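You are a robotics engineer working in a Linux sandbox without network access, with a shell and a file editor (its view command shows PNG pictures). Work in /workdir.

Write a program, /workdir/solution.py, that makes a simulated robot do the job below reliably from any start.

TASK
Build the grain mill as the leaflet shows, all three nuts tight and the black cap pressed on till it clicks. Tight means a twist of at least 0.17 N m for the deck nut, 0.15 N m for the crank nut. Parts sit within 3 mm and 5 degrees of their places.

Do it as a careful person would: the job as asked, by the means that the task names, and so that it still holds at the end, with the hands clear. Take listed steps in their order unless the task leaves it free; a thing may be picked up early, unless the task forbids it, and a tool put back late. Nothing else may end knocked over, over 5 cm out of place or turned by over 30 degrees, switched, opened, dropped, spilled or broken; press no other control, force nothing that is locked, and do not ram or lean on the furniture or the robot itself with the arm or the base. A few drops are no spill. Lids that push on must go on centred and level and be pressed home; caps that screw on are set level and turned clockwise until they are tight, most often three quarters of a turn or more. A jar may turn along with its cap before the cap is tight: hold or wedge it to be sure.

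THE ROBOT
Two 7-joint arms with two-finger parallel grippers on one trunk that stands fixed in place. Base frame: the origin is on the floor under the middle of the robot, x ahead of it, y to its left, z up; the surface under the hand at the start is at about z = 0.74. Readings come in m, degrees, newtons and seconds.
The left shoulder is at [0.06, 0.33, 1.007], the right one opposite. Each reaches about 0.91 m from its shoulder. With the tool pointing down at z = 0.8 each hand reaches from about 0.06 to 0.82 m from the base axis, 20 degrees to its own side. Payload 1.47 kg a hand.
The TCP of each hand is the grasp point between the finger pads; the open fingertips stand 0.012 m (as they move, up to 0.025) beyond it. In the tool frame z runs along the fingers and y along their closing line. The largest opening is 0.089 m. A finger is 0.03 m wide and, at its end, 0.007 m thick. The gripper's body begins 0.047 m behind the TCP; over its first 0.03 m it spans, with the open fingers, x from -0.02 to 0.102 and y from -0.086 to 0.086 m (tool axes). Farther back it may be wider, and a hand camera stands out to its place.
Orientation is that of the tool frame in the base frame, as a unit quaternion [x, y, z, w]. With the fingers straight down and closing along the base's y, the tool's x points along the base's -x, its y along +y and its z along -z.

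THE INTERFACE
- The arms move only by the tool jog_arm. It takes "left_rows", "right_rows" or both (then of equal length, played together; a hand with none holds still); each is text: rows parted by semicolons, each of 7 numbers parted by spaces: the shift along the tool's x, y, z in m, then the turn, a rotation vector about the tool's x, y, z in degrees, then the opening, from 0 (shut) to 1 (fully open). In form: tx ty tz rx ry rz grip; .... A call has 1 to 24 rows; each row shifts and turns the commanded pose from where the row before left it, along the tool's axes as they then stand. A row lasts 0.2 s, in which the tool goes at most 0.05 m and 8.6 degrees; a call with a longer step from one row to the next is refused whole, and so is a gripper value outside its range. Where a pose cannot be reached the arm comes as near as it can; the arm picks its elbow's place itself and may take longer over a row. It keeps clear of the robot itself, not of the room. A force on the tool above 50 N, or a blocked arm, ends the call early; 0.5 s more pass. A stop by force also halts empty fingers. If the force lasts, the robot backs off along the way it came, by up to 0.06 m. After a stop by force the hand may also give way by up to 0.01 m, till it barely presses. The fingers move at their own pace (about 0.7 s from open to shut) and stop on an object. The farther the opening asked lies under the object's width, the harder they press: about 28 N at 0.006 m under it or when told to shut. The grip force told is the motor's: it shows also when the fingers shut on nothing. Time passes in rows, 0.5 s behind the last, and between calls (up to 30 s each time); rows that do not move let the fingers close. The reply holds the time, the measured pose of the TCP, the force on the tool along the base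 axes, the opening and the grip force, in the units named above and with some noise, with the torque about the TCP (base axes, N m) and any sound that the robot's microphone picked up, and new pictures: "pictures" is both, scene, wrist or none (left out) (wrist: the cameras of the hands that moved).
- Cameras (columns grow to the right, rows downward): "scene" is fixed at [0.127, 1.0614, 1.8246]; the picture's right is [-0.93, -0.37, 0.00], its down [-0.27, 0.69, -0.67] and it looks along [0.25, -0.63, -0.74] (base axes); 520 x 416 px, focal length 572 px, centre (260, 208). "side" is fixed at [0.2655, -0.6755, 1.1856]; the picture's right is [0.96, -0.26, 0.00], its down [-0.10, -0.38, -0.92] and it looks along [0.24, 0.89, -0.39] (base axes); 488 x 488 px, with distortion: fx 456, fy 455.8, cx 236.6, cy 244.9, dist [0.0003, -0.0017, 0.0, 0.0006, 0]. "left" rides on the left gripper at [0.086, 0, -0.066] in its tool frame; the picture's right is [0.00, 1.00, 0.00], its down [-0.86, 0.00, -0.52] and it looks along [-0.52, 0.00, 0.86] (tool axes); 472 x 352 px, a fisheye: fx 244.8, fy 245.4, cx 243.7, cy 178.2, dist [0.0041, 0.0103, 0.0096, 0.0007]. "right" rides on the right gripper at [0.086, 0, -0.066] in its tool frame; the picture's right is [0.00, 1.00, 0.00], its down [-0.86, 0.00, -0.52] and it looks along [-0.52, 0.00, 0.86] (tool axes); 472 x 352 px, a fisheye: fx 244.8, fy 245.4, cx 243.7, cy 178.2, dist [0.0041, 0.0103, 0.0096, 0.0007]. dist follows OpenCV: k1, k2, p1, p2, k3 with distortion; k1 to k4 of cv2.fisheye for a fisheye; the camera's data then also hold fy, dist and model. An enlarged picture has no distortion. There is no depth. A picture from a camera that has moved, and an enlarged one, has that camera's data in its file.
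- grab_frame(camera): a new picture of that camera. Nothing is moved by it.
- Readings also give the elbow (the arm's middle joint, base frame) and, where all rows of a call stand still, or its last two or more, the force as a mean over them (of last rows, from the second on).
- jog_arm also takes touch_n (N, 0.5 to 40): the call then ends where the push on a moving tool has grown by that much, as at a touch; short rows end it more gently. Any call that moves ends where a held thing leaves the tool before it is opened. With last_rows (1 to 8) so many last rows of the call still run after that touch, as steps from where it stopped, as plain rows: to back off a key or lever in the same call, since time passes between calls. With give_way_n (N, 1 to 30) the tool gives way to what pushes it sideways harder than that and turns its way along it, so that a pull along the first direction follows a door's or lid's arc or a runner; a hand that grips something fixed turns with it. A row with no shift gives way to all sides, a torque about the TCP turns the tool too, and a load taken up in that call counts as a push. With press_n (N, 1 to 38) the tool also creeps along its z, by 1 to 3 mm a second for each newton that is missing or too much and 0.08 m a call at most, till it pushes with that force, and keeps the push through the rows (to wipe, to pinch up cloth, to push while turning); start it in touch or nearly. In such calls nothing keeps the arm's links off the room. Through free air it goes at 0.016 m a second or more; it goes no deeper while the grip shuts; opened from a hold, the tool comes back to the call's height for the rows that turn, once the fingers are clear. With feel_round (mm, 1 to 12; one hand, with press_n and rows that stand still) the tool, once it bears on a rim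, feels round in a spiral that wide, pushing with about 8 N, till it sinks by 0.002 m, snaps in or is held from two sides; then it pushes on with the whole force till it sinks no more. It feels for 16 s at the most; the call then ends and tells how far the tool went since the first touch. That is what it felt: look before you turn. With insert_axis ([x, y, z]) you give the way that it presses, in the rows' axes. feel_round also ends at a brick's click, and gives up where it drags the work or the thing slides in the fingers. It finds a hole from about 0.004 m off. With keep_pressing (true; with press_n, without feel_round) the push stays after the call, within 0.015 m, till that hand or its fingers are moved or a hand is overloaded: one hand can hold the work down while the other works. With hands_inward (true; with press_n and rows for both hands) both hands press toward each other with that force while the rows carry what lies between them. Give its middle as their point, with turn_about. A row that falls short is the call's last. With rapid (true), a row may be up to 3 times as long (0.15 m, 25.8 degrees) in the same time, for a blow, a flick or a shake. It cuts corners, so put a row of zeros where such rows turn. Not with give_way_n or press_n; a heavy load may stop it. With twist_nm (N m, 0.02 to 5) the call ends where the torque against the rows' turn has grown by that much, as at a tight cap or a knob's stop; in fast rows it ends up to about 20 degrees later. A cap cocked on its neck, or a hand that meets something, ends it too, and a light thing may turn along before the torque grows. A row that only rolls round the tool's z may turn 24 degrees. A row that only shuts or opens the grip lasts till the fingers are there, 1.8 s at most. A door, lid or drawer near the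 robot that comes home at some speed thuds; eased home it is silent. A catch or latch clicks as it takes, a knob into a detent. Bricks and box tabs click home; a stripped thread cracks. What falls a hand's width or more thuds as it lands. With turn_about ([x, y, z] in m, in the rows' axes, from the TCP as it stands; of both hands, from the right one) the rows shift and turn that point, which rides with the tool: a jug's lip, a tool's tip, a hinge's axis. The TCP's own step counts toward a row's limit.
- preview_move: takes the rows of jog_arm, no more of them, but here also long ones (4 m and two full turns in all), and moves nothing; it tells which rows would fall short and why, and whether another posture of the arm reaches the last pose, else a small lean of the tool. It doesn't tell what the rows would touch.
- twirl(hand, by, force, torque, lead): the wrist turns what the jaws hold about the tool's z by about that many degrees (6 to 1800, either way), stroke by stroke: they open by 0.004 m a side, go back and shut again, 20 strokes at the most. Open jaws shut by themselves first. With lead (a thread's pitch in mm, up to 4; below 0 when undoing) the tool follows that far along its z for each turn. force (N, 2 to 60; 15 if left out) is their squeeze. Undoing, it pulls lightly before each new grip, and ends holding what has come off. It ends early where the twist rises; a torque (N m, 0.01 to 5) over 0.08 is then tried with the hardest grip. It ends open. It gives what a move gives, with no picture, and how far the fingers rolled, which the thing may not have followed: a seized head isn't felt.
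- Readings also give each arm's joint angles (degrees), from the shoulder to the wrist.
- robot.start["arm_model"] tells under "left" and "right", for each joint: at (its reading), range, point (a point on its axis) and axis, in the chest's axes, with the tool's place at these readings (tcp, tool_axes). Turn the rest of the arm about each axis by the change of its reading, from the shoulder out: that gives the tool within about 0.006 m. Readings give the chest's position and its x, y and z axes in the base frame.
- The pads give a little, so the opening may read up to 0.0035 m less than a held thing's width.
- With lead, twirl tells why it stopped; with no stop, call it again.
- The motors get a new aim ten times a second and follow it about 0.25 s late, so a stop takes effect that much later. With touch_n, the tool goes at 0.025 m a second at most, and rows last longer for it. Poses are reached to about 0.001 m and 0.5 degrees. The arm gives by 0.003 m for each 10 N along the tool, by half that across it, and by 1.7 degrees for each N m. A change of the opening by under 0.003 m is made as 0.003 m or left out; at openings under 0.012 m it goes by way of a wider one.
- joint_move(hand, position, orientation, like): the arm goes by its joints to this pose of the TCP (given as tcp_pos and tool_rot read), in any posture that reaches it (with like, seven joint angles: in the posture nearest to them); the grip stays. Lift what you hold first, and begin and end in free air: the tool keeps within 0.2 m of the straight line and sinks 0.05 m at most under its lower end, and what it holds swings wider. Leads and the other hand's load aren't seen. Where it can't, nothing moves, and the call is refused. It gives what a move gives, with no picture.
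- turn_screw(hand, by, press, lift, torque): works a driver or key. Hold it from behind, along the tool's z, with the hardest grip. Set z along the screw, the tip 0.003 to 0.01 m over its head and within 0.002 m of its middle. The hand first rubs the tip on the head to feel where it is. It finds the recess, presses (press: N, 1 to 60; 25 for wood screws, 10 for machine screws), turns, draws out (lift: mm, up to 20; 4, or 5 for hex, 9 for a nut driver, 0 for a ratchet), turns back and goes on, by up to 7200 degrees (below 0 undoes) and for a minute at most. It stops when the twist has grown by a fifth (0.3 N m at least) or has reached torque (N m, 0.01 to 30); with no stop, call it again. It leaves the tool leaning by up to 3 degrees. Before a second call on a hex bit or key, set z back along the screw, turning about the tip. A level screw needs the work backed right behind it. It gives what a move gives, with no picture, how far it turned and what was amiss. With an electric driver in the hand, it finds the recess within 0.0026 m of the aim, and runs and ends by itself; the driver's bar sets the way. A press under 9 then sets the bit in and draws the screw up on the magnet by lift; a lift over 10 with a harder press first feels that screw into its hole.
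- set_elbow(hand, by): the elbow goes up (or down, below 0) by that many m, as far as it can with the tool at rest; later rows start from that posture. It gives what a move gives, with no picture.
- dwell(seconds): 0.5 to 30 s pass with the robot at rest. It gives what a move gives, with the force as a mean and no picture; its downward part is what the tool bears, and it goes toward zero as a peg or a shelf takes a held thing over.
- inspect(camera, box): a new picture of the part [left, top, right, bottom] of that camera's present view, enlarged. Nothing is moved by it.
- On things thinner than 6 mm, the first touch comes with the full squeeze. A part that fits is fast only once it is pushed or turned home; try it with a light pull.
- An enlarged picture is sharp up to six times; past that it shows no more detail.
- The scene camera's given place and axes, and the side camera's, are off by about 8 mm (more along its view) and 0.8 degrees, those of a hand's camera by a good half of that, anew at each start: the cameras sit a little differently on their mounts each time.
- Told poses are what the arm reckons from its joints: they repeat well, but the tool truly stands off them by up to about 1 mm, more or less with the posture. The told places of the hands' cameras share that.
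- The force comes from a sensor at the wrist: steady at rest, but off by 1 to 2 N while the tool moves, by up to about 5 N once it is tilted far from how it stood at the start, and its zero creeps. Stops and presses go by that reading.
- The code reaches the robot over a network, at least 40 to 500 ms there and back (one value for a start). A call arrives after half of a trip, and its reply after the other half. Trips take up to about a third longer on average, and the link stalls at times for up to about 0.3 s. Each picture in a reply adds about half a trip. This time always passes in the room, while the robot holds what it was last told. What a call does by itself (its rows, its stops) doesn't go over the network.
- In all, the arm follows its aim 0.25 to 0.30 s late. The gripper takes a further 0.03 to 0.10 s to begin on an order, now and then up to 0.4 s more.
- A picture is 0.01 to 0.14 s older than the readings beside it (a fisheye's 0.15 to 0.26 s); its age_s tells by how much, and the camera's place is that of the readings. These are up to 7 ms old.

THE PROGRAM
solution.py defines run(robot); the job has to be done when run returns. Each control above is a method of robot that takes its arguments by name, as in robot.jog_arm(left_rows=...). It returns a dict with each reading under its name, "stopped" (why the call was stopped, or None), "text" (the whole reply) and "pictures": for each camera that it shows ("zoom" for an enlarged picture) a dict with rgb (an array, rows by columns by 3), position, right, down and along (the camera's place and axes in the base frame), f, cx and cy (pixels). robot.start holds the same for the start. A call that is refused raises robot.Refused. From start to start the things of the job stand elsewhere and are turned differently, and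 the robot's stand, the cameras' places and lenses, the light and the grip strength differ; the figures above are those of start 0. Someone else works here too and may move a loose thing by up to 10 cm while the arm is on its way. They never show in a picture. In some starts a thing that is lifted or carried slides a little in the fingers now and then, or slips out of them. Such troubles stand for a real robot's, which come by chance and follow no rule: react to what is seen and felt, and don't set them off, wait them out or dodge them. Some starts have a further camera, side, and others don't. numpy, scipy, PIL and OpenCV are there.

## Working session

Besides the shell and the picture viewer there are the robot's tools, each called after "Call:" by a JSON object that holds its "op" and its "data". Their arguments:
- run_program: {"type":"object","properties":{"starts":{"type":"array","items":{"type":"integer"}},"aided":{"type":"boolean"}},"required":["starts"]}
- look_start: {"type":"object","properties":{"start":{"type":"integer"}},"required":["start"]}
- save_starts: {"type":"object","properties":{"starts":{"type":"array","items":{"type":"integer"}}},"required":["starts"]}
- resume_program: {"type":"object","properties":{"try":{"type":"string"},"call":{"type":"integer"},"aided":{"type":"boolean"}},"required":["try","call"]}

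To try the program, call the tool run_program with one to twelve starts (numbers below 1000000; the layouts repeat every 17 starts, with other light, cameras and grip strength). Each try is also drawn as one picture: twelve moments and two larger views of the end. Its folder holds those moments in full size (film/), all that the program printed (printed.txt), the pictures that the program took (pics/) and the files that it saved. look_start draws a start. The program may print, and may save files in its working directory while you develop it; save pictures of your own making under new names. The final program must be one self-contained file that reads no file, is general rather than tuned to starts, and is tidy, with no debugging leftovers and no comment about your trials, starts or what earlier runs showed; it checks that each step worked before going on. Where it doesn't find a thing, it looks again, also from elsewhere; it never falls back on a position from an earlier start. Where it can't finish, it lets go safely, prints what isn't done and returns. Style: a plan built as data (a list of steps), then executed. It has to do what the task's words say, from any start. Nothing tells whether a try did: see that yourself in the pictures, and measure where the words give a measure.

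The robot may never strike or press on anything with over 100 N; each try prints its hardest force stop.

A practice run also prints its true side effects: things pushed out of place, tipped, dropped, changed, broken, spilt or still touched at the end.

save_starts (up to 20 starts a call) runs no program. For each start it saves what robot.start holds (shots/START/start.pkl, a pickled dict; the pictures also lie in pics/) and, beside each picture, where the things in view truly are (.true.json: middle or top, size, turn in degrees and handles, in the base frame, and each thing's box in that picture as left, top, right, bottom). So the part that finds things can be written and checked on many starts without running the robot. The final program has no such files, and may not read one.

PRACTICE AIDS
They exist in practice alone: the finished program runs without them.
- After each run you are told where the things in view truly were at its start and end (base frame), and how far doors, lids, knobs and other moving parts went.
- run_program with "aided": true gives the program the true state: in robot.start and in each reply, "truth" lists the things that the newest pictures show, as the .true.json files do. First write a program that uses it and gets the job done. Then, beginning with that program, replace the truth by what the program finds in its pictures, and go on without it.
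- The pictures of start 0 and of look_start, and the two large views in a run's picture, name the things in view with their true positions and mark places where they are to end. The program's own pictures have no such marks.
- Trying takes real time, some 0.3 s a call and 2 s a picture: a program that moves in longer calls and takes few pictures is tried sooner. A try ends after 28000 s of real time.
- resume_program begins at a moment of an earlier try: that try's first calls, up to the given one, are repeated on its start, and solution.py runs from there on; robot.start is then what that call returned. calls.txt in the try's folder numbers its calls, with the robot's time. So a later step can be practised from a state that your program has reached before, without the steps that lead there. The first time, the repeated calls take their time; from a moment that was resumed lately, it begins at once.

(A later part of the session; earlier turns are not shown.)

```bash
cd /workdir && cat src/h_work.py
```

```text
# ----------------------------------------------------------------------------
# Fetching a part and putting it in its place
# ----------------------------------------------------------------------------

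# How far each part of the mill may stand off where it was thought: shifts, then turns, about its origin.
PLAY = {
    'base': (1, 1, 0.4, 0.05, 0.05, 0.3),
    'deck': (1, 1, 0.4, 0.1, 0.1, 0.4),
    'spindle': (0.4, 0.4, 0.3, 2, 2, 6),
    'ring burr': (0.8, 0.8, 0.3, 0.5, 0.5, 0.01),
    'crank': (1.5, 1.5, 0.4, 1, 1, 6),
}
SOME_PLAY = (0.8, 0.8, 0.3, 0.5, 0.5, 1)

SEATED = 2.5
SWINGS = (-4, 4, -8, 8)
TAB_EDGE = np.array([0, 7.8, 3.9])      # a lower edge of the bridge's tabs

# What is tried in turn on a part that stays on a rim: shifts along x and y, a share of its wiggle, and of its push.
SIDE_STEPS = [(0.38 * math.sqrt(k + 2) * math.cos(2.4 * k), 0.38 * math.sqrt(k + 2) * math.sin(2.4 * k),
               min(k / 6, 1) * math.sin(1.7 * k), 1 + k // 12) for k in range(36)]


@dataclass
class Choice:
    """Which hand takes a part, how, and which way round the part goes in."""
    arm: Arm
    grip: Grip
    hold: np.ndarray            # the tool's pose in the part's frame
    seat: int                   # which of the seats offered
    slide: float


class NotSeen(Trouble):
    def __init__(self, name):
        super().__init__(f'the {name} is not where it should be')
        self.name = name


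class Fitter(Bench):
    landmark = 'base'           # the part that shows best where the mill stands

    # Looking closely

    def look(self, arm, thing, prior, reach, guesses=(), heights=(0,)):
        """Fits the thing to a new picture, near its pose or one of the guesses. Returns None if it is not there."""
        view = arm.picture(np.concatenate([apply(raised(thing.pose, h), thing.shape.sparse) for h in (min(heights), max(heights))]))
        bodies = self.bodies(but=thing)
        if arm.held and arm.held is not thing:
            bodies.append((arm.held.shape, view.tool @ arm.in_hand))
        axes = arm.pose[:3, [0, 2]] if thing is arm.held else np.eye(3)[:, :2]
        fit = find_near(thing.shape, [thing.pose, *guesses], view, prior, bodies, reach, axes, heights)
        return fit.pose if fit.support > 0.35 else None

    def locate(self, arm, thing, reach, any_heading=False):
        """Measures a loose thing anew. If it is gone, it counts as missing."""
        period = 360 if thing.fallen else 90 if thing.kind == 'spindle' else LOOKS.get(thing.kind, (None, 180))[1]
        turns = range(6, 90, 6) if any_heading and period == 90 else (-3, 3, -8, 8) if period else ()
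        spread = {'deck': (8, 8, 8, 6, 6, 5), 'spindle': (4, 4, 0.5, 2, 2, 8)}.get(thing.kind, (8, 8, 0.6, 0.1, 0.1, 8))
        if 'panel' in thing.kind:
            spread = (8, 8, 0.6, 3, 0.2, 3)
        pose = self.look(arm, thing, belief(spread, levelled(thing.pose)), reach,
                         [turned(thing.pose, thing.middle, turn * UP) for turn in turns])
        if pose is None:
            self.loose.remove(thing)
            self.missing.append(thing)
            raise Trouble(f'the {thing.kind} is no longer where it was')
        thing.pose = pose

    def measure_hold(self, arm, swings=()):
        """Measures how the held part sits in the hand. It may have slid down, or swung about the pads. Returns
        whether it was found."""
        arm.rest()
        part, pads = arm.held, apply(arm.pose, (0, 0, finger_reach(arm.width) - 6))
        part.pose = arm.pose @ arm.in_hand
        slides = -np.arange(0, np.clip(apply(part.pose, part.shape.sparse)[:, 2].max() - pads[2] + 10, 6, 24), 1.5)
        pose = self.look(arm, part, belief((1.0, 0.5, 1.0, 1, 2, 1), arm.pose, pads - part.pose[:3, 3]), 1.8,
                         [turned(part.pose, pads, swing * arm.pose[:3, 1]) for swing in swings], slides)
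        if pose is not None:
            part.pose, arm.in_hand = pose, inverse(arm.pose) @ pose
        return pose is not None

    def confirm_hold(self, arm):
        if not self.measure_hold(arm) and not self.measure_hold(arm, SWINGS):
            raise Trouble(f'the {arm.held.kind} is not in the hand as it should be')

    def measure_part(self, arm, name, heights=(0,)):
        """Measures a part of the mill; the landmark takes all the others along."""
        part, guesses = self.mill[name], []
        if name == 'spindle':
            guesses = [part.pose @ spin(z=turn) for turn in (-6, 6, -12, 12)]
        if name == 'crank':                 # it droops when it is let go
            guesses = [turned(part.pose, part.pose[:3, 3], turn * UP) @ spin(y=droop)
                       for turn in range(-12, 13, 4) for droop in ((0,) if 'crank nut' in self.mill else (0, 6))]
        pose = self.look(arm, part, belief(PLAY.get(name, SOME_PLAY)), 4 if len(heights) == 1 else 2.5, guesses, heights)
        if pose is None:
            raise NotSeen(name)
        if name == self.landmark:
            self.shift_mill(name, pose)
        part.pose = pose

    def viewpoints(self, arm, near, names):
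        """Yields poses, well apart, from which the camera sees the landmark and these parts. Those near this one come first."""
        things, bodies = [self.mill[name] for name in (self.landmark, *names)], self.bodies()
        points = [apply(thing.pose, thing.shape.sparse[::len(thing.shape.sparse) // 100 + 1]) for thing in things]
        tools = [moved(near, apply(spin(z=bearing_of(near)), offset))
                 for offset in itertools.product((0, -40, -80, -120), (0, -70, 70), (0, 40, 80))]
        tools += [arm.pose_to_see(things[-1].middle, arm.azimuth(things[-1].pose) + turn, 20, 240, 15) for turn in (-70, 0, 70)]
        tools = [tool for tool in tools if np.isfinite(arm.strain(tool)) and self.gap(arm, tool, arm.widest, 6) >= 3] or [near]

        def seen(tool, some):
            eye = (tool @ arm.mount)[:3, 3]
            return np.sum(arm.would_see(tool, some) & ~hidden(some, eye, bodies) & (norm(some - eye) < 400))

        counts = np.array([[seen(tool, some) for some in points] for tool in tools])
        away = np.array([norm(change_between(near, tool) * (1, 1, 1, 8, 8, 8)) for tool in tools])
        worth = np.minimum(counts / (counts.max(0) + 1), 0.6).sum(1) - np.minimum(away / 500, 0.5)
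        while True:
            best = tools[np.argmax(worth)]
            yield best
            worth -= [norm(tool[:3, 3] - best[:3, 3]) < 60 for tool in tools]

    def view_mill(self, arm, near, *names, heights=(0,)):
        """Goes to where the landmark and these parts show, and measures them; from elsewhere if one is not seen."""
        for spare, tool in zip((2, 1, 0), self.viewpoints(arm, arm.within_reach(near), names)):
            self.travel(arm, tool, arm.widest)
            self.shift_mill('base', standing(self.mill['base'].pose))
            try:
                for name in dict.fromkeys((self.landmark, *names)):
                    self.measure_part(arm, name, heights if name in names else (0,))
                return
            except NotSeen as not_seen:
                if not spare:
                    raise
                if not_seen.name == 'base':
                    self.find_base(arm)

    def find_base(self, arm):
        """Seeks the base from high above, in case it was moved."""
        view = self.overview(arm, self.mill['base'].middle[:2])
        seen = [sighting for sighting in sightings('base', view, paint_masks(view)) if sighting.score > 0.3]
        if seen:
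            pose = standing(max(seen, key=lambda sighting: sighting.score).pose)
            turn = heading(self.mill['base'].pose) - heading(pose)
            self.shift_mill('base', pose @ spin(z=turn - wrap(turn, 90)))

    def shift_mill(self, name, pose):
        change = pose @ inverse(self.mill[name].pose)
        for part in self.mill.values():
            part.pose = squared(change @ part.pose)

    # Choosing a way

    def seat(self, step, turn):
        return self.mill[step.guide].pose @ frame(step.place, (0, 0, turn))

    def clear_height(self, shape, pose, others, gap=5.0):
        """How far above this pose the shape is clear of the others, from there on up."""
        return next((h + 2 for h in range(150, -1, -2) if clearance((shape, raised(pose, h)), others, gap + 1) < gap), 0)

    def can_take(self, thing, grip, hold):
        others, pose = self.obstacles(but=thing) + [TABLE_BODY], above_table(*thing.body)
        opening = min(grip.width + grip.spare, FULL_OPENING)
        return all(clearance(body, others, 5) > (0.3 if height == 0 else 3) and clearance(body, [(thing.shape, pose)], 3) > 0.5
                   for height in (0, 10, 25, 50, 80) for body in hand_bodies(raised(pose @ hold, height), opening))

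    def lowest_release(self, thing, tool, grip, hover):
        """How far above this pose the hand has to stop, to come down and open without touching the mill."""
        others = self.obstacles(but=thing)

        def free(height):
            return all(clearance(body, others, 3) > 0.8 for opening in (grip.width, min(grip.width + 6, FULL_OPENING))
                       for body in hand_bodies(raised(tool, height), opening))

        blocked = next((height for height in range(5 * (hover // 5 + 1), -1, -5) if not free(height)), None)
        return 0 if blocked is None else next((blocked + up for up in range(1, 5) if free(blocked + up)), blocked + 5)

    def choose(self, thing, seats, slide=0.0):
        """The hand and grip that suit both where the part lies and one of the seats, or None."""
        seats = np.array(seats)
        hover = self.clear_height(thing.shape, seats[0], [part.body for part in self.mill.values()])
        options = []
        for arm, grip in itertools.product(self.arms, thing.grips):
            for lean in grip.leans:
                holds = np.array([grip.tool(bearing, lean) for bearing in grip.bearings])
                takes, puts = thing.pose @ holds, seats[:, None] @ holds
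                costs = np.maximum(arm.strain(takes), arm.strain(raised(takes, 40))) + grip.cost + lean / 60 \
                    + np.maximum(arm.strain(puts), arm.strain(raised(puts, hover))) \
                    + np.maximum(-arm.outward * thing.pose[1, 3] - 50, 0) / 200 \
                    + (np.abs(arm.posture(takes)[1][6]) + np.abs(arm.posture(puts)[1][6])) / 600
                for bad in thing.bad_holds:
                    costs += 2 * (norm(holds[:, :3, 3] - bad[:3, 3]) < 25) * (np.abs(holds[:, :3, 1] @ bad[:3, 1]) > 0.9)
                options += [(costs[t, b], arm, grip, holds[b], t) for t, b in np.argwhere(np.isfinite(costs))]
        best, best_cost, known = None, np.inf, {}
        for cost, arm, grip, hold, t in sorted(options, key=lambda option: option[0]):
            if cost >= best_cost:
                break
            take, put = ('take', *np.round(hold, 2).flat), ('put', *np.round(seats[t] @ hold, 2).flat)
            if take not in known:
                known[take] = self.can_take(thing, grip, hold)
            if known[take] and put not in known:
                known[put] = self.lowest_release(thing, seats[t] @ hold, grip, hover)
            if known[take] and known[put] <= slide and cost + known[put] / 25 < best_cost:
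                best, best_cost = Choice(arm, grip, hold, t, known[put]), cost + known[put] / 25
        return best

    def turns(self, step):
        return step.turns

    def seats(self, step):
        return [self.seat(step, turn) for turn in step.turns]

    def ahead(self, step):
        """The bench as it will be when this step is due."""
        later = copy.copy(self)
        later.loose, later.mill = list(self.loose), dict(self.mill)
        for earlier in itertools.takewhile(lambda earlier: earlier.name != step.name, STEPS):
            if earlier.name not in later.mill:
                later.loose = [thing for thing in later.loose if thing not in later.stock(earlier.kind)[:1]]
                later.mill[earlier.name] = Thing(earlier.kind, later.seat(earlier, later.turns(earlier)[0]))
        return later

    # Fetching

    def fetch(self, thing, seats, slide=0.0):
        """Takes the thing up in a way that suits one of the seats. Returns the choice."""
        def chosen():
            choice = self.choose(thing, seats, slide)
            if not choice:
                raise Trouble(f'no hand can take the {thing.kind} as it stands')
            return choice

        choice = chosen()
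        arm = choice.arm
        tips = apply(thing.pose @ choice.hold, [(s * PAD_HALF_WIDTH, 0, finger_reach(choice.grip.width)) for s in (-1, 1)])
        rise = max(apply(thing.pose, thing.shape.corners)[:, 2].max() - tips[:, 2].min(), 0) + 8
        lookouts = [arm.within_reach(raised(thing.pose @ choice.hold, rise + up) @ shift(z=-back))
                    for up, back in ((15, 50), (40, 20), (65, 0), (90, 0), (120, 0))]
        self.take_turn(arm)
        self.head_for(arm, max(lookouts, key=lambda tool: self.gap(arm, tool, FULL_OPENING, 6)), FULL_OPENING)
        self.locate(arm, thing, 8, any_heading=True)
        if thing.kind in ('spindle', 'cone burr'):
            choice = chosen()
        self.grasp(thing, choice, rise)
        return choice

    def bare_spots(self, radius):
        """Yields spots of the table that are bare this far round, the handiest first."""
        for middle in (0, 250, -250):
            view = self.overview(self.nearer_arm((470, middle)), (470, middle))
            bare = paint_masks(view)['table']
            for spot in sorted(itertools.product(range(350, 600, 20), range(middle - 160, middle + 161, 20)),
                               key=lambda spot: math.hypot(spot[0] - 440, spot[1] / 2)):
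                angles = 2 * np.pi * samples(16)
                ring = view.project(np.array([*spot, TABLE]) + radius * np.stack([np.cos(angles), np.sin(angles), 0 * angles], 1))
                if view.shows(ring).all() and bare[patch_of(view, ring) > 0].mean() > 0.98:
                    yield spot

    def relay(self, step, thing):
        """Stands the thing on a bare spot from which a hand can take it to its place when its step is due."""
        later, rest, ways = self.ahead(step), np.eye(4), [thing.pose]
        if thing.fallen:
            righting, = thing.grips
            rest = resting(thing.shape, righting.left_tipped)
            ways += [turned(thing.pose, thing.middle, 180 * UP)] * righting.either_end
        for spot in self.bare_spots(thing.shape.radius + 30):
            places = [frame((*spot, TABLE), (0, 0, turn)) for turn in range(0, 360, 45)]
            for thing.pose in ways:
                if self.choose(thing, [place @ rest for place in places]):
                    handy = [place for place in places if later.choose(Thing(thing.kind, place), later.seats(step), step.slide)]
                    if handy and self.choose(thing, [place @ rest for place in handy]):
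                        choice = self.fetch(thing, [place @ rest for place in handy])
                        self.set_down(choice.arm, handy[choice.seat] @ rest)
                        thing.pose = handy[choice.seat]
                        return
        raise Trouble(f'no hand can take the {thing.kind} to its place')

    def bring_forward(self):
        """Moves the parts that the growing mill would shut in."""
        for step in STEPS:
            later = self.ahead(step)
            for thing in later.stock(step.kind)[:1]:
                if not later.choose(thing, [thing.pose], np.inf) and self.choose(thing, [thing.pose], np.inf):
                    self.relay(step, thing)

    def set_down(self, arm, seat):
        """Puts the held thing on the table, or back into its rack or stand."""
        thing = arm.held

        def above():
            return raised(seat, self.clear_height(thing.shape, seat, self.bodies()) + 15) @ inverse(arm.in_hand)

        self.travel(arm, arm.within_reach(above()))
        self.measure_hold(arm, SWINGS)
        arm.settle(above())
        if thing.kind in HOLDERS:
            self.work_in(arm, seat, 0)
        else:
            arm.move(raised(seat, -6) @ inverse(arm.in_hand), step=3, touch_n=6)
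        thing.pose = seat
        self.release(arm)
        self.loose.append(thing)
        self.back_off(arm)

    def grasp(self, thing, choice, rise):
        arm, grip = choice.arm, choice.grip
        self.take_turn(arm)
        self.travel(arm, raised(thing.pose @ choice.hold, rise), min(grip.width + grip.spare, FULL_OPENING))
        self.locate(arm, thing, 4)
        take = thing.pose @ choice.hold
        arm.settle(raised(take, rise))
        blocked = arm.move(raised(arm.aim, -rise), step=10, touch_n=5)
        if not blocked:
            arm.jaws(max(grip.width - 10, 0))
        if blocked or abs(arm.width + 1.5 - grip.width) > 4:
            thing.bad_holds += (choice.hold,)
            raise Trouble(f'the fingers {"met something on their way to" if blocked else "missed"} the {thing.kind}')
        self.loose.remove(thing)
        thing.origin = thing.pose
        arm.held, arm.in_hand, arm.held_width = thing, inverse(arm.pose) @ thing.pose, arm.width
        lift = max(self.clear_height(thing.shape, thing.pose, self.bodies()) + 15, 30)
        arm.move(raised(arm.aim, 30), step=8)
        if lift > 30:
            self.travel(arm, arm.within_reach(raised(take, lift)))
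        self.confirm_hold(arm)

    # Placing

    def stages(self, step, choice):
        """The seats that the part is to be in line with on its way down, each with the height where that ends."""
        seat, end = self.seats(step)[choice.seat], choice.slide + step.short
        if not step.through:
            return [(seat, end)]
        name, height = step.through
        return [(seat, height), (frame((*self.mill[name].pose[:2, 3], seat[2, 3]), (0, 0, heading(seat))), end)]

    def line_up(self, step, choice):
        """Brings the held part straight above its place, and down to just over its guide."""
        arm = choice.arm

        def above(gap, extra):
            seat = self.seats(step)[choice.seat]
            height = self.clear_height(arm.held.shape, seat, [part.body for part in self.mill.values()], gap)
            return seat @ shift(z=height + extra) @ inverse(arm.in_hand)

        self.view_mill(arm, above(5, 15), step.guide, *step.through[:1])
        self.travel(arm, arm.within_reach(above(5, 10)))
        self.confirm_hold(arm)
        if not arm.move(above(5, 0), above(1.3, 3), step=8, touch_n=5):
            arm.settle(above(1.3, 3))

    def offset_from(self, arm, seat):
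        """Where the held part is, in the frame of its place."""
        return (inverse(seat) @ arm.pose @ arm.in_hand)[:3, 3]

    def lower(self, arm, seat, height, push, first=()):
        """Lowers the held part along the seat's axis to this height, or till it touches. Returns whether it did."""
        start = first[-1] if first else arm.aim
        way = height - (inverse(seat) @ (start if first else arm.pose) @ arm.in_hand)[2, 3]
        return arm.move(*first, moved(start, seat[:3, 2] * way), step=min(0.6 * push, 3), touch_n=push) is not None

    def hook_in(self, arm, seat, mouth, push):
        """Rolls the bridge so that an edge of each tab dips into its notch, brings that edge to the side and levels it."""
        def tool(along, aside, height, roll):
            return seat @ moved(turned(np.eye(4), TAB_EDGE, (-roll, 0, 0)), (along, aside, mouth + height)) @ inverse(arm.in_hand)

        for along in (0, 0.8, -0.8, 1.6, -1.6):
            arm.move(raised(arm.aim, 3), tool(along, -1.5, 9, 10), step=6)
            arm.move(tool(along, -1.5, -2.2, 10), step=1.8, touch_n=push)
            along, _, height = self.offset_from(arm, seat)
            if height < mouth + 2.5:
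                return arm.move(*(tool(along, *pose) for pose in ((1.5, -1.8, 10), (1.5, -1.8, 0), (1.5, -4, 0), (0.3, -7, 0))),
                                step=1.5, touch_n=25)
            self.measure_hold(arm, SWINGS)

    def work_in(self, arm, seat, height, push=Step.push, wiggle=Step.wiggle):
        """Lowers the held part to this height. At each stop the hand first gives way to the guide. Where the part
        stays on a rim, the hand looks whether it has slid, and tries again a little to each side in turn.
        Returns whether it went in."""
        rim, last, centre, tries, first, harder = np.inf, np.inf, seat, None, (), 1
        for _ in range(3 * len(SIDE_STEPS)):
            touched = self.lower(arm, seat, height or -6, harder * push, first)
            before, last, first = last, self.offset_from(arm, seat)[2], ()
            if last < height + SEATED:
                return True
            if touched and last < before - 1:
                continue
            if abs(last - rim) > 2.5:
                tries = None
            if tries is None or len(tries) % 6 == 0:
                self.measure_hold(arm, SWINGS)
                x, y, rim = self.offset_from(arm, seat)
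                if rim < height + SEATED:
                    return True
                if tries is None:
                    centre, tries = seat @ shift(x / 2, y / 2), list(SIDE_STEPS)
            if not tries:
                break
            x, y, turn, harder = tries.pop(0)
            aside = centre @ frame((x, y, rim + 2.5), (0, 0, turn * wiggle)) @ inverse(arm.in_hand)
            first = moved(arm.aim, 2.5 * seat[:3, 2]), aside, aside
        return False

    def insert(self, step, choice):
        arm = choice.arm
        self.line_up(step, choice)
        for count, (seat, height) in enumerate(self.stages(step, choice)):
            if count:
                arm.settle(seat @ shift(z=self.offset_from(arm, seat)[2]) @ inverse(arm.in_hand))
            if step.hook:
                self.hook_in(arm, seat, step.hook, step.push)
            if not self.work_in(arm, seat, height, step.push, step.wiggle):
                raise Trouble(f'the {step.name} does not go in')
        if step.nudge:
            arm.move(moved(arm.aim, step.nudge * self.mill[step.guide].pose[:3, 0]), step=1, touch_n=4)

    def release(self, arm):
        arm.held = arm.dropped = None
        arm.jaws(arm.held_width + 7)

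    def back_off(self, arm):
        """Takes the hand, with what it holds, clear of all else: upward, or backward if it points sideways."""
        way = UP if arm.pose[2, 2] < -0.55 else -arm.pose[:3, 2]
        length = next((s for s in range(10, 200, 5) if self.gap(arm, moved(arm.aim, s * way), arm.opening, 12) > 8), 100)
        arm.move(arm.within_reach(moved(arm.aim, length * way)), step=15)

    def check(self, step, short):
        """Looks whether the part sits in its place, or so far above it. One that is gone or stuck is taken off the mill."""
        part, level = self.mill[step.name], self.seat(step, 0)[2, 3]
        arm = min(self.arms, key=lambda arm: norm(arm.pose[:3, 3] - part.middle))
        part.pose = raised(part.pose, level - part.pose[2, 3])
        self.take_turn(arm)
        try:
            self.view_mill(arm, raised(arm.pose, 20), step.name, heights=np.arange(0, step.slide + 12, 2.0))
        except NotSeen as not_seen:
            if not_seen.name == step.name:
                self.missing.append(self.mill.pop(step.name))
            raise
        if part.pose[2, 3] - self.seat(step, 0)[2, 3] > short + SEATED:
            if not step.finish:
                self.loose.append(self.mill.pop(step.name))
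            raise Trouble(f'the {step.name} is not all the way down')

    def place(self, step):
        """Fetches the step's part and puts it in its place."""
        step = replace(step, turns=self.turns(step))
        if not self.stock(step.kind):
            self.search(step.kind)
        things = self.stock(step.kind)
        thing = next((thing for thing in things if not thing.fallen and self.choose(thing, self.seats(step), step.slide)), None)
        if not thing:
            thing = things[0]
            self.relay(step, thing)
        choice = self.fetch(thing, self.seats(step), step.slide)
        arm = choice.arm
        try:
            self.insert(step, choice)
        except Dropped:
            if norm(self.offset_from(arm, self.seat(step, 0))[:2]) > 4:
                raise
        self.release(arm)
        thing.pose, self.mill[step.name] = self.seats(step)[0], thing
        self.back_off(arm)

    def fit(self, step):
        """Does a step of the leaflet, or what is left of it."""
        if step.name not in self.mill:
            self.place(step)
        self.check(step, step.short)
        if step.finish:
            getattr(self, step.finish)(step)
            self.check(step, 0)
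        if step.name == 'deck':
            self.landmark = step.name

    # After a trouble

    def write_off(self, arm):
        """Notes that the part has fallen. It is sought where it came from first, if the hand is still there."""
        thing = arm.dropped
        thing.pose = arm.pose @ arm.in_hand
        if norm((thing.pose - thing.origin)[:2, 3]) < 10:
            thing.pose = thing.origin
            self.loose.append(thing)
        else:
            self.missing.append(thing)
        self.release(arm)

    def clear_hands(self):
        """Leaves both hands empty, open and clear of everything."""
        for arm in self.arms:
            arm.aim = arm.pose
            if arm.dropped:
                self.write_off(arm)
            elif arm.held:
                self.back_off(arm)
                self.set_down(arm, arm.held.origin)
            elif arm.opening < max(arm.width - 2, 15):
                arm.jaws(arm.width + 8)
            if self.gap(arm, arm.pose, arm.opening, 12) < 8:
                self.back_off(arm)
```

```bash
cd /workdir && cat src/e_arm.py src/f_plan.py
```

```text
# ----------------------------------------------------------------------------
# One arm: reach, moves and pictures
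# ----------------------------------------------------------------------------

UPPER_ARM, FOREARM, WRIST_OFFSET, WRIST_TO_TCP = 297.7, 351.2, 76.0, 247.0
ROWS_A_CALL = 24


class Trouble(Exception):
    """A step did not go as it should."""


class Dropped(Trouble):
    """The held part has left the fingers."""


def tool_pose(position, bearing, lean=0.0):
    """Fingers down, the camera toward the bearing, and the fingertips swung that way by the lean."""
    return frame(position, (0, 0, bearing)) @ spin(y=-lean) @ spin(x=180)


def bearing_of(tool):
    return math.degrees(math.atan2(tool[0, 1], -tool[1, 1]))


class Arm:
    def __init__(self, robot, side):
        self.robot, self.side = robot, side
        self.outward = 1 if side == 'left' else -1
        start = robot.start
        self.shoulder = 1000 * (np.array(start['chest position']) + start['arm_model'][side]['point'][0])
        self.lens = start['pictures'][side]
        self.frame_size = np.array(self.lens['rgb'].shape[1::-1])
        self.clicked = False
        self.held = self.dropped = self.in_hand = self.held_width = None
        self.note(start)
        self.aim, self.opening = self.pose, FULL_OPENING
        self.mount = self.told_mount = inverse(self.pose) @ told_pose(self.lens)
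        self.parking = tool_pose((560, 600 * self.outward, 1050), 30 * self.outward)

    def call(self, control, **arguments):
        try:
            return getattr(self.robot, control)(**arguments)
        except self.robot.Refused as refusal:
            raise Trouble(f'the robot refused: {refusal}') from None

    def note(self, reply):
        """Takes over this arm's readings."""
        self.reply = reply
        self.pose = frame(1000 * np.array(reply[f'{self.side}_tcp_pos']))
        self.pose[:3, :3] = Rotation.from_quat(reply[f'{self.side}_tool_rot']).as_matrix()
        self.force = np.array(reply[f'{self.side}_contact_force'])
        self.torque = np.array(reply[f'{self.side}_ft_torque'])
        self.width = 1000 * reply[f'{self.side}_gripper_width']
        self.joints = reply[f'{self.side}_joint angles']
        self.at_rest = False
        self.clicked |= any(word in str(reply.get('heard')) for word in ('snap', 'click'))
        if self.held and ('left the tool' in str(reply.get('stopped')) or self.width < self.held_width - 4):
            self.aim, self.dropped, self.held = self.pose, self.held, None
            raise Dropped(f'the {self.dropped.kind} slipped out of the fingers')

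    @property
    def widest(self):
        """The opening that leaves the camera the best view without letting go of anything."""
        return self.opening if self.held else FULL_OPENING

    # Reach

    def azimuth(self, pose):
        x, y, _ = pose[:3, 3] - self.shoulder
        return math.degrees(math.atan2(y, x))

    def posture(self, tools):
        """Wrist distance and joint angles with the elbow up, for a stack of tool poses."""
        along = tools[..., :3, 2]
        foot = tools[..., :3, 3] - WRIST_TO_TCP * along - self.shoulder
        offset = unit(foot * [1, 1, 0])
        for _ in range(6):
            wrist = foot - WRIST_OFFSET * offset
            span = norm(wrist)
            level = unit(wrist * [1, 1, 0])
            rise = np.arcsin(wrist[..., 2] / span)
            bend_low = np.arccos(np.clip((span ** 2 + FOREARM ** 2 - UPPER_ARM ** 2) / (2 * span * FOREARM), -1, 1))
            bend_high = np.arccos(np.clip((span ** 2 - FOREARM ** 2 + UPPER_ARM ** 2) / (2 * span * UPPER_ARM), -1, 1))
            pitch = (rise - bend_low - math.radians(12.75))[..., None]
            forearm, above = level * np.cos(pitch) + UP * np.sin(pitch), UP * np.cos(pitch) - level * np.sin(pitch)
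            offset = unit(forearm - along * np.sum(forearm * along, -1, keepdims=True))
        mirror = -self.outward
        joints = np.degrees([
            mirror * np.arctan2(level[..., 1], level[..., 0]),
            math.radians(79.84) - rise - bend_high,
            0 * span,
            math.radians(22.9) + bend_low + bend_high,
            mirror * np.arctan2(np.sum(along * np.cross(UP, level), -1), -np.sum(along * above, -1)),
            np.arccos(np.clip(np.sum(forearm * along, -1), -1, 1)),
            mirror * np.arctan2(-np.sum(offset * tools[..., :3, 1], -1), np.sum(offset * tools[..., :3, 0], -1))])
        return span, joints

    def strain(self, tools):
        """0 for poses that suit the arm, more near its limits, and infinite beyond them."""
        span, joints = self.posture(np.asarray(tools))
        slack = np.array([(644 - span) / 45, (span - 200) / 100, (165 - np.abs(joints[6])) / 30,
                          (joints[5] - 12) / 25, (115 - np.abs(joints[4])) / 60])
        return np.where(slack.min(0) < 0, np.inf, np.sum(np.maximum(1 - slack, 0) ** 2, 0))

    # Moves

    def line(self, start, end, step=45.0, turn=8.0):
        """Poses along a straight move; the wrist rolls the way that keeps it within its range."""
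        first, last = (self.azimuth(p) + wrap(bearing_of(p) - self.azimuth(p)) for p in (start, end))
        unturned = spin(z=-first) @ start
        rest = rotation_vector(inverse(unturned) @ spin(z=-last) @ end)
        way = end[:3, 3] - start[:3, 3]
        count = max(1, math.ceil(norm(way) / step), math.ceil((abs(last - first) + norm(rest)) / turn))
        poses = []
        for part in np.arange(1, count + 1) / count:
            pose = spin(z=first + part * (last - first)) @ unturned @ frame(turn=part * rest)
            pose[:3, 3] = start[:3, 3] + part * way
            poses.append(pose)
        return poses

    def rows(self, poses, openings):
        steps = [inverse(a) @ b for a, b in zip([self.aim] + poses, poses)]
        return '; '.join(' '.join(f'{v:.6f}' for v in (*s[:3, 3] / 1000, *rotation_vector(s), o / FULL_OPENING))
                         for s, o in zip(steps, openings))

    def follow(self, poses, openings=None, **options):
        """Jogs through the poses. Returns why it stopped early, or None."""
        openings = openings or [self.opening] * len(poses)
        for first in range(0, len(poses), ROWS_A_CALL):
            part = slice(first, first + ROWS_A_CALL)
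            reply = self.call('jog_arm', **{f'{self.side}_rows': self.rows(poses[part], openings[part])}, **options)
            self.note(reply)
            self.aim, self.opening = poses[part][-1], openings[part][-1]
            reason = reply['stopped'] or next((key for key in reply if 'out of reach' in key), None)
            if reason:
                self.aim = self.pose
                return reason
        return None

    def route(self, *targets, step=45.0):
        return [pose for start, end in zip((self.aim,) + targets, targets) for pose in self.line(start, end, step)]

    def move(self, *targets, step=45.0, **options):
        return self.follow(self.route(*targets, step=step), **options)

    def settle(self, target):
        """Aims anew, in free air, till the readings agree with the target."""
        for _ in range(2):
            miss = change_between(self.pose, target)
            if norm(miss[:2]) < 0.45 and abs(miss[2]) < 0.9 and norm(miss[3:]) < 0.4:
                break
            self.aim = self.pose
            self.move(target, target, step=15)

    def within_reach(self, pose):
        """The pose, drawn toward the shoulder if the arm cannot stretch that far."""
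        inward = unit((self.shoulder - pose[:3, 3]) * [1, 1, 0])
        while self.posture(pose)[0] > 642:
            pose = moved(pose, 2 * inward)
        return pose

    def stretched(self, pose):
        """The pose, pushed away from the shoulder till the upper arm leans forward."""
        outward = unit((pose[:3, 3] - self.shoulder) * [1, 1, 0])
        while self.posture(pose)[1][1] < 15:
            pose = moved(pose, 5 * outward)
        return pose

    def jaws(self, opening):
        self.follow([self.aim], [float(np.clip(opening, 0, FULL_OPENING))])

    def rest(self):
        """Waits till the readings stand still."""
        while not self.at_rest:
            before = self.pose
            self.note(self.call('dwell', seconds=0.5))
            self.at_rest = norm(before[:3, 3] - self.pose[:3, 3]) < 1.0

    def unwind(self, target):
        """Goes to the pose by its joints, into the plain elbow-up posture."""
        self.note(self.call('joint_move', hand=self.side, position=list(target[:3, 3] / 1000),
                            orientation=list(Rotation.from_matrix(target[:3, :3]).as_quat()),
                            like=[float(j) for j in self.posture(target)[1]]))
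        self.aim = target

    # Pictures

    def fisheye_pixels(self, tool, points):
        rays = apply(inverse(tool @ self.mount), points)
        off = np.hypot(rays[:, 0], rays[:, 1])
        angle = np.arctan2(off, rays[:, 2])
        bent = angle * (1 + sum(k * angle ** (2 * i + 2) for i, k in enumerate(self.lens['dist'])))
        return rays[:, :2] * (bent / np.maximum(off, 1e-9))[:, None] * [self.lens['f'], self.lens['fy']] \
            + [self.lens['cx'], self.lens['cy']]

    def would_see(self, tool, points):
        """Which points the camera would see past the fingers and what they hold."""
        pixels = self.fisheye_pixels(tool, points)
        bodies = [(finger_shape(round(self.opening)), tool)] + ([(self.held.shape, tool @ self.in_hand)] if self.held else [])
        return np.all((pixels > 10) & (pixels < self.frame_size - 10), 1) & ~hidden(points, (tool @ self.mount)[:3, 3], bodies)

    def picture(self, points, most=300):
        """An enlarged picture that takes in these points. The arm has to be at rest, since pictures come late."""
        self.rest()
        pixels, size = self.fisheye_pixels(self.pose, points), self.frame_size
        low, high = np.clip(pixels.min(0), 0, size), np.clip(pixels.max(0), 0, size)
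        side = int(np.clip((high - low).max() + 12, 78, most))
        corner = np.clip((low + high - side) / 2, 0, size - side).astype(int)
        zoom = self.call('inspect', camera=self.side, box=[int(v) for v in (*corner, *(corner + side))])['pictures']['zoom']
        tool = told_pose(zoom) @ inverse(self.told_mount)       # the camera's axes are told more finely than the tool's
        tool[:3, 3] = self.pose[:3, 3]
        return View(zoom, tool, self.mount, self.width)

    def pose_to_see(self, point, bearing, lean, distance, above=5.0):
        """The tool pose that has the point at this distance, so many degrees off the lens axis, away from the fingers."""
        tool = tool_pose((0, 0, 0), bearing, lean)
        ray = distance * np.array([0, -math.sin(math.radians(above)), math.cos(math.radians(above))])
        return moved(tool, np.asarray(point) - apply(tool @ self.mount, ray))


# ----------------------------------------------------------------------------
# The plan
# ----------------------------------------------------------------------------

ALL_ROUND = tuple(range(0, 360, 15))
ENDWISE = (0, 180)
CROSSWISE = (90, 270)
FOURFOLD = ENDWISE + CROSSWISE


@dataclass(frozen=True)
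class Grip:
    """A way to hold a part, in its own frame."""
    width: float
    low: float                  # height of the pads' lowest corner
    bearings: tuple = ALL_ROUND
    at: tuple = (0, 0)
    broad: bool = False         # the pads lie on faces, and not along a line
    spare: float = 12.0         # opening beyond the width on the way in
    leans: tuple = (0, 10, 20, 30, 40, 50)
    cost: float = 0.0

    def tool(self, bearing, lean):
        """The tool's pose in the part's frame."""
        tip = finger_reach(self.width)
        touch = (0, 0, tip - 10) if self.broad else (-14 * math.sqrt(min(lean / 40, 1)), 0, tip)
        tool = tool_pose((0, 0, 0), bearing, lean)
        x, y, _ = apply(tool, touch)
        return moved(tool, (self.at[0] - x, self.at[1] - y, self.low - apply(tool, (-PAD_HALF_WIDTH, 0, tip))[2]))


@dataclass(frozen=True)
class Righting:
    """A way to hold a part that has fallen over, so that leaning the hand stands it up again."""
    tipped: float               # the angle of its axis as it lies
    width: float
    height: float               # of the gripped spot, along its axis
    touch: tuple                # where that spot comes on the pads: along the tool's x, and back from the tips
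    take_lean: float
    either_end: bool = True     # its two ends are alike
    bearings, leans, spare, cost, put_lean = (0,), (0,), 12.0, 0.0, 60.0

    def tool(self, bearing, lean):
        """The tool's pose in the part's frame."""
        along, back = self.touch
        return tool_pose(self.height * UP, bearing, self.tipped + self.take_lean + lean) \
            @ shift(x=-along, z=back - finger_reach(self.width))

    @property
    def left_tipped(self):
        """The angle of the part's axis when it is let go."""
        return self.tipped + self.take_lean - self.put_lean


RIGHTINGS = {
    'gap ring': [Righting(90, 21, 3.5, (-11, 5), 0)],
    'cone burr': [Righting(107, 30, 8, (-8, 5), -10, either_end=False)],
    'deck nut': [Righting(90, 22.4, 6, (-11, 5), 0)],
    'sleeve': [Righting(90, 17.9, 34, (8, 4), -30)],
    'crank nut': [Righting(90, 25.4, 5.5, (-11, 5), 0)],
    'crank grip': [Righting(90, 25, 18, (0, 4), -28)],
    'cap': [Righting(90, 16, 5.5, (-11, 5), 0, either_end=False), Righting(180, 16, 5, (4, 3), -20, either_end=False)],
}

PANEL_GRIPS = [Grip(7.8, 50, ENDWISE, broad=True), Grip(85.6, 58, CROSSWISE, broad=True, cost=1.5)]

GRIPS = {
    'plain panel': PANEL_GRIPS,
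    'notched panel': PANEL_GRIPS,
    'drawer': [Grip(7.7, 45, ENDWISE, (0, -37.15), broad=True), Grip(73, 52, CROSSWISE, (0, -37.15), cost=2)],
    'bridge': [Grip(22, 2, ENDWISE, broad=True), Grip(22, 12.5, cost=1)],
    'spindle': [Grip(7.8, 75, FOURFOLD, broad=True, spare=20)],
    'gap ring': [Grip(21, 1)],
    'cone burr': [Grip(25.6, 11.7, FOURFOLD, spare=18, leans=(0,))],
    'deck': [Grip(39, 1, ENDWISE, (0, 40.5 * s), spare=10) for s in (-1, 1)]
            + [Grip(39, 1, CROSSWISE, (40.5 * s, 0), spare=10) for s in (-1, 1)],
    'ring burr': [Grip(58, 19)],
    'deck nut': [Grip(22.4, 2.5)],
    'hopper': [Grip(27, 32, (340, 0, 20, 160, 180, 200))],
    'sleeve': [Grip(17.9, 34)],
    'crank': [Grip(11.7, 1.5, ENDWISE, (32, 0), broad=True), Grip(6.9, 20, at=(72.3, 0), broad=True, cost=1)],
    'crank nut': [Grip(25.4, 2.5)],
    'crank grip': [Grip(25, 8)],
    'cap': [Grip(16, 2)],
}


@dataclass(frozen=True)
class Step:
    """A part comes down onto its guide, to its place in the guide's frame."""
    name: str
    kind: str
    guide: str
    place: tuple
    turns: tuple = ALL_ROUND    # the headings, against the guide's, that are as good as each other
    slide: float = 0.0          # how far above its place it may be let go, to slide home in its guide
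    through: tuple = ()         # a part whose middle it has to pass as well, and from what height on down
    hook: float = 0.0           # the height at which its tabs meet the notches
    nudge: float = 0.0          # how far it is pushed along the guide's x, to take up its play
    push: float = 5.0           # N, at which lowering stops
    wiggle: float = 0.6         # how far it is turned to and fro if it does not go in
    short: float = 0.0          # how far above its place it comes to rest, to be screwed or pressed home
    twist: float = 0.0          # N m, for a nut
    finish: str = ''


STEPS = [
    Step('back panel', 'plain panel', 'base', (0, 48, 18.5), ENDWISE, slide=50),
    Step('left panel', 'notched panel', 'base', (-48, 0, 18.5), CROSSWISE, slide=50, nudge=-2),
    Step('right panel', 'notched panel', 'base', (48, 0, 18.5), CROSSWISE, slide=50, nudge=2),
    Step('drawer', 'drawer', 'base', (0, -14.2, 18), (0,), slide=30),
    Step('bridge', 'bridge', 'base', (0, 0, 53), ENDWISE, slide=15, hook=35.4, push=3),
    Step('spindle', 'spindle', 'bridge', (0, 0, 3), FOURFOLD),
    Step('gap ring', 'gap ring', 'spindle', (0, 0, 21), slide=45),
    Step('cone burr', 'cone burr', 'spindle', (0, 0, 28), FOURFOLD, slide=35, wiggle=5),
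    Step('deck', 'deck', 'base', (0, 0, 93), ENDWISE, slide=16),
    Step('ring burr', 'ring burr', 'deck', (0, 0, -6), slide=10),
    Step('front deck nut', 'deck nut', 'deck', (-48, -48, 12), short=6.4, twist=0.17, finish='tighten_deck_nut'),
    Step('back deck nut', 'deck nut', 'deck', (48, 48, 12), short=6.4, twist=0.17, finish='tighten_deck_nut'),
    Step('hopper', 'hopper', 'ring burr', (0, 0, 20), ENDWISE),
    Step('sleeve', 'sleeve', 'spindle', (0, 0, 49), slide=20, through=('hopper', 51)),
    Step('crank', 'crank', 'spindle', (0, 0, 99), FOURFOLD, wiggle=5),
    Step('crank nut', 'crank nut', 'spindle', (0, 0, 111), short=6.4, twist=0.15, finish='tighten_crank_nut'),
    Step('crank grip', 'crank grip', 'crank', (72.3, 0, 12)),
    Step('cap', 'cap', 'crank', (72.3, 0, 42), short=2, finish='press_cap'),
]
```

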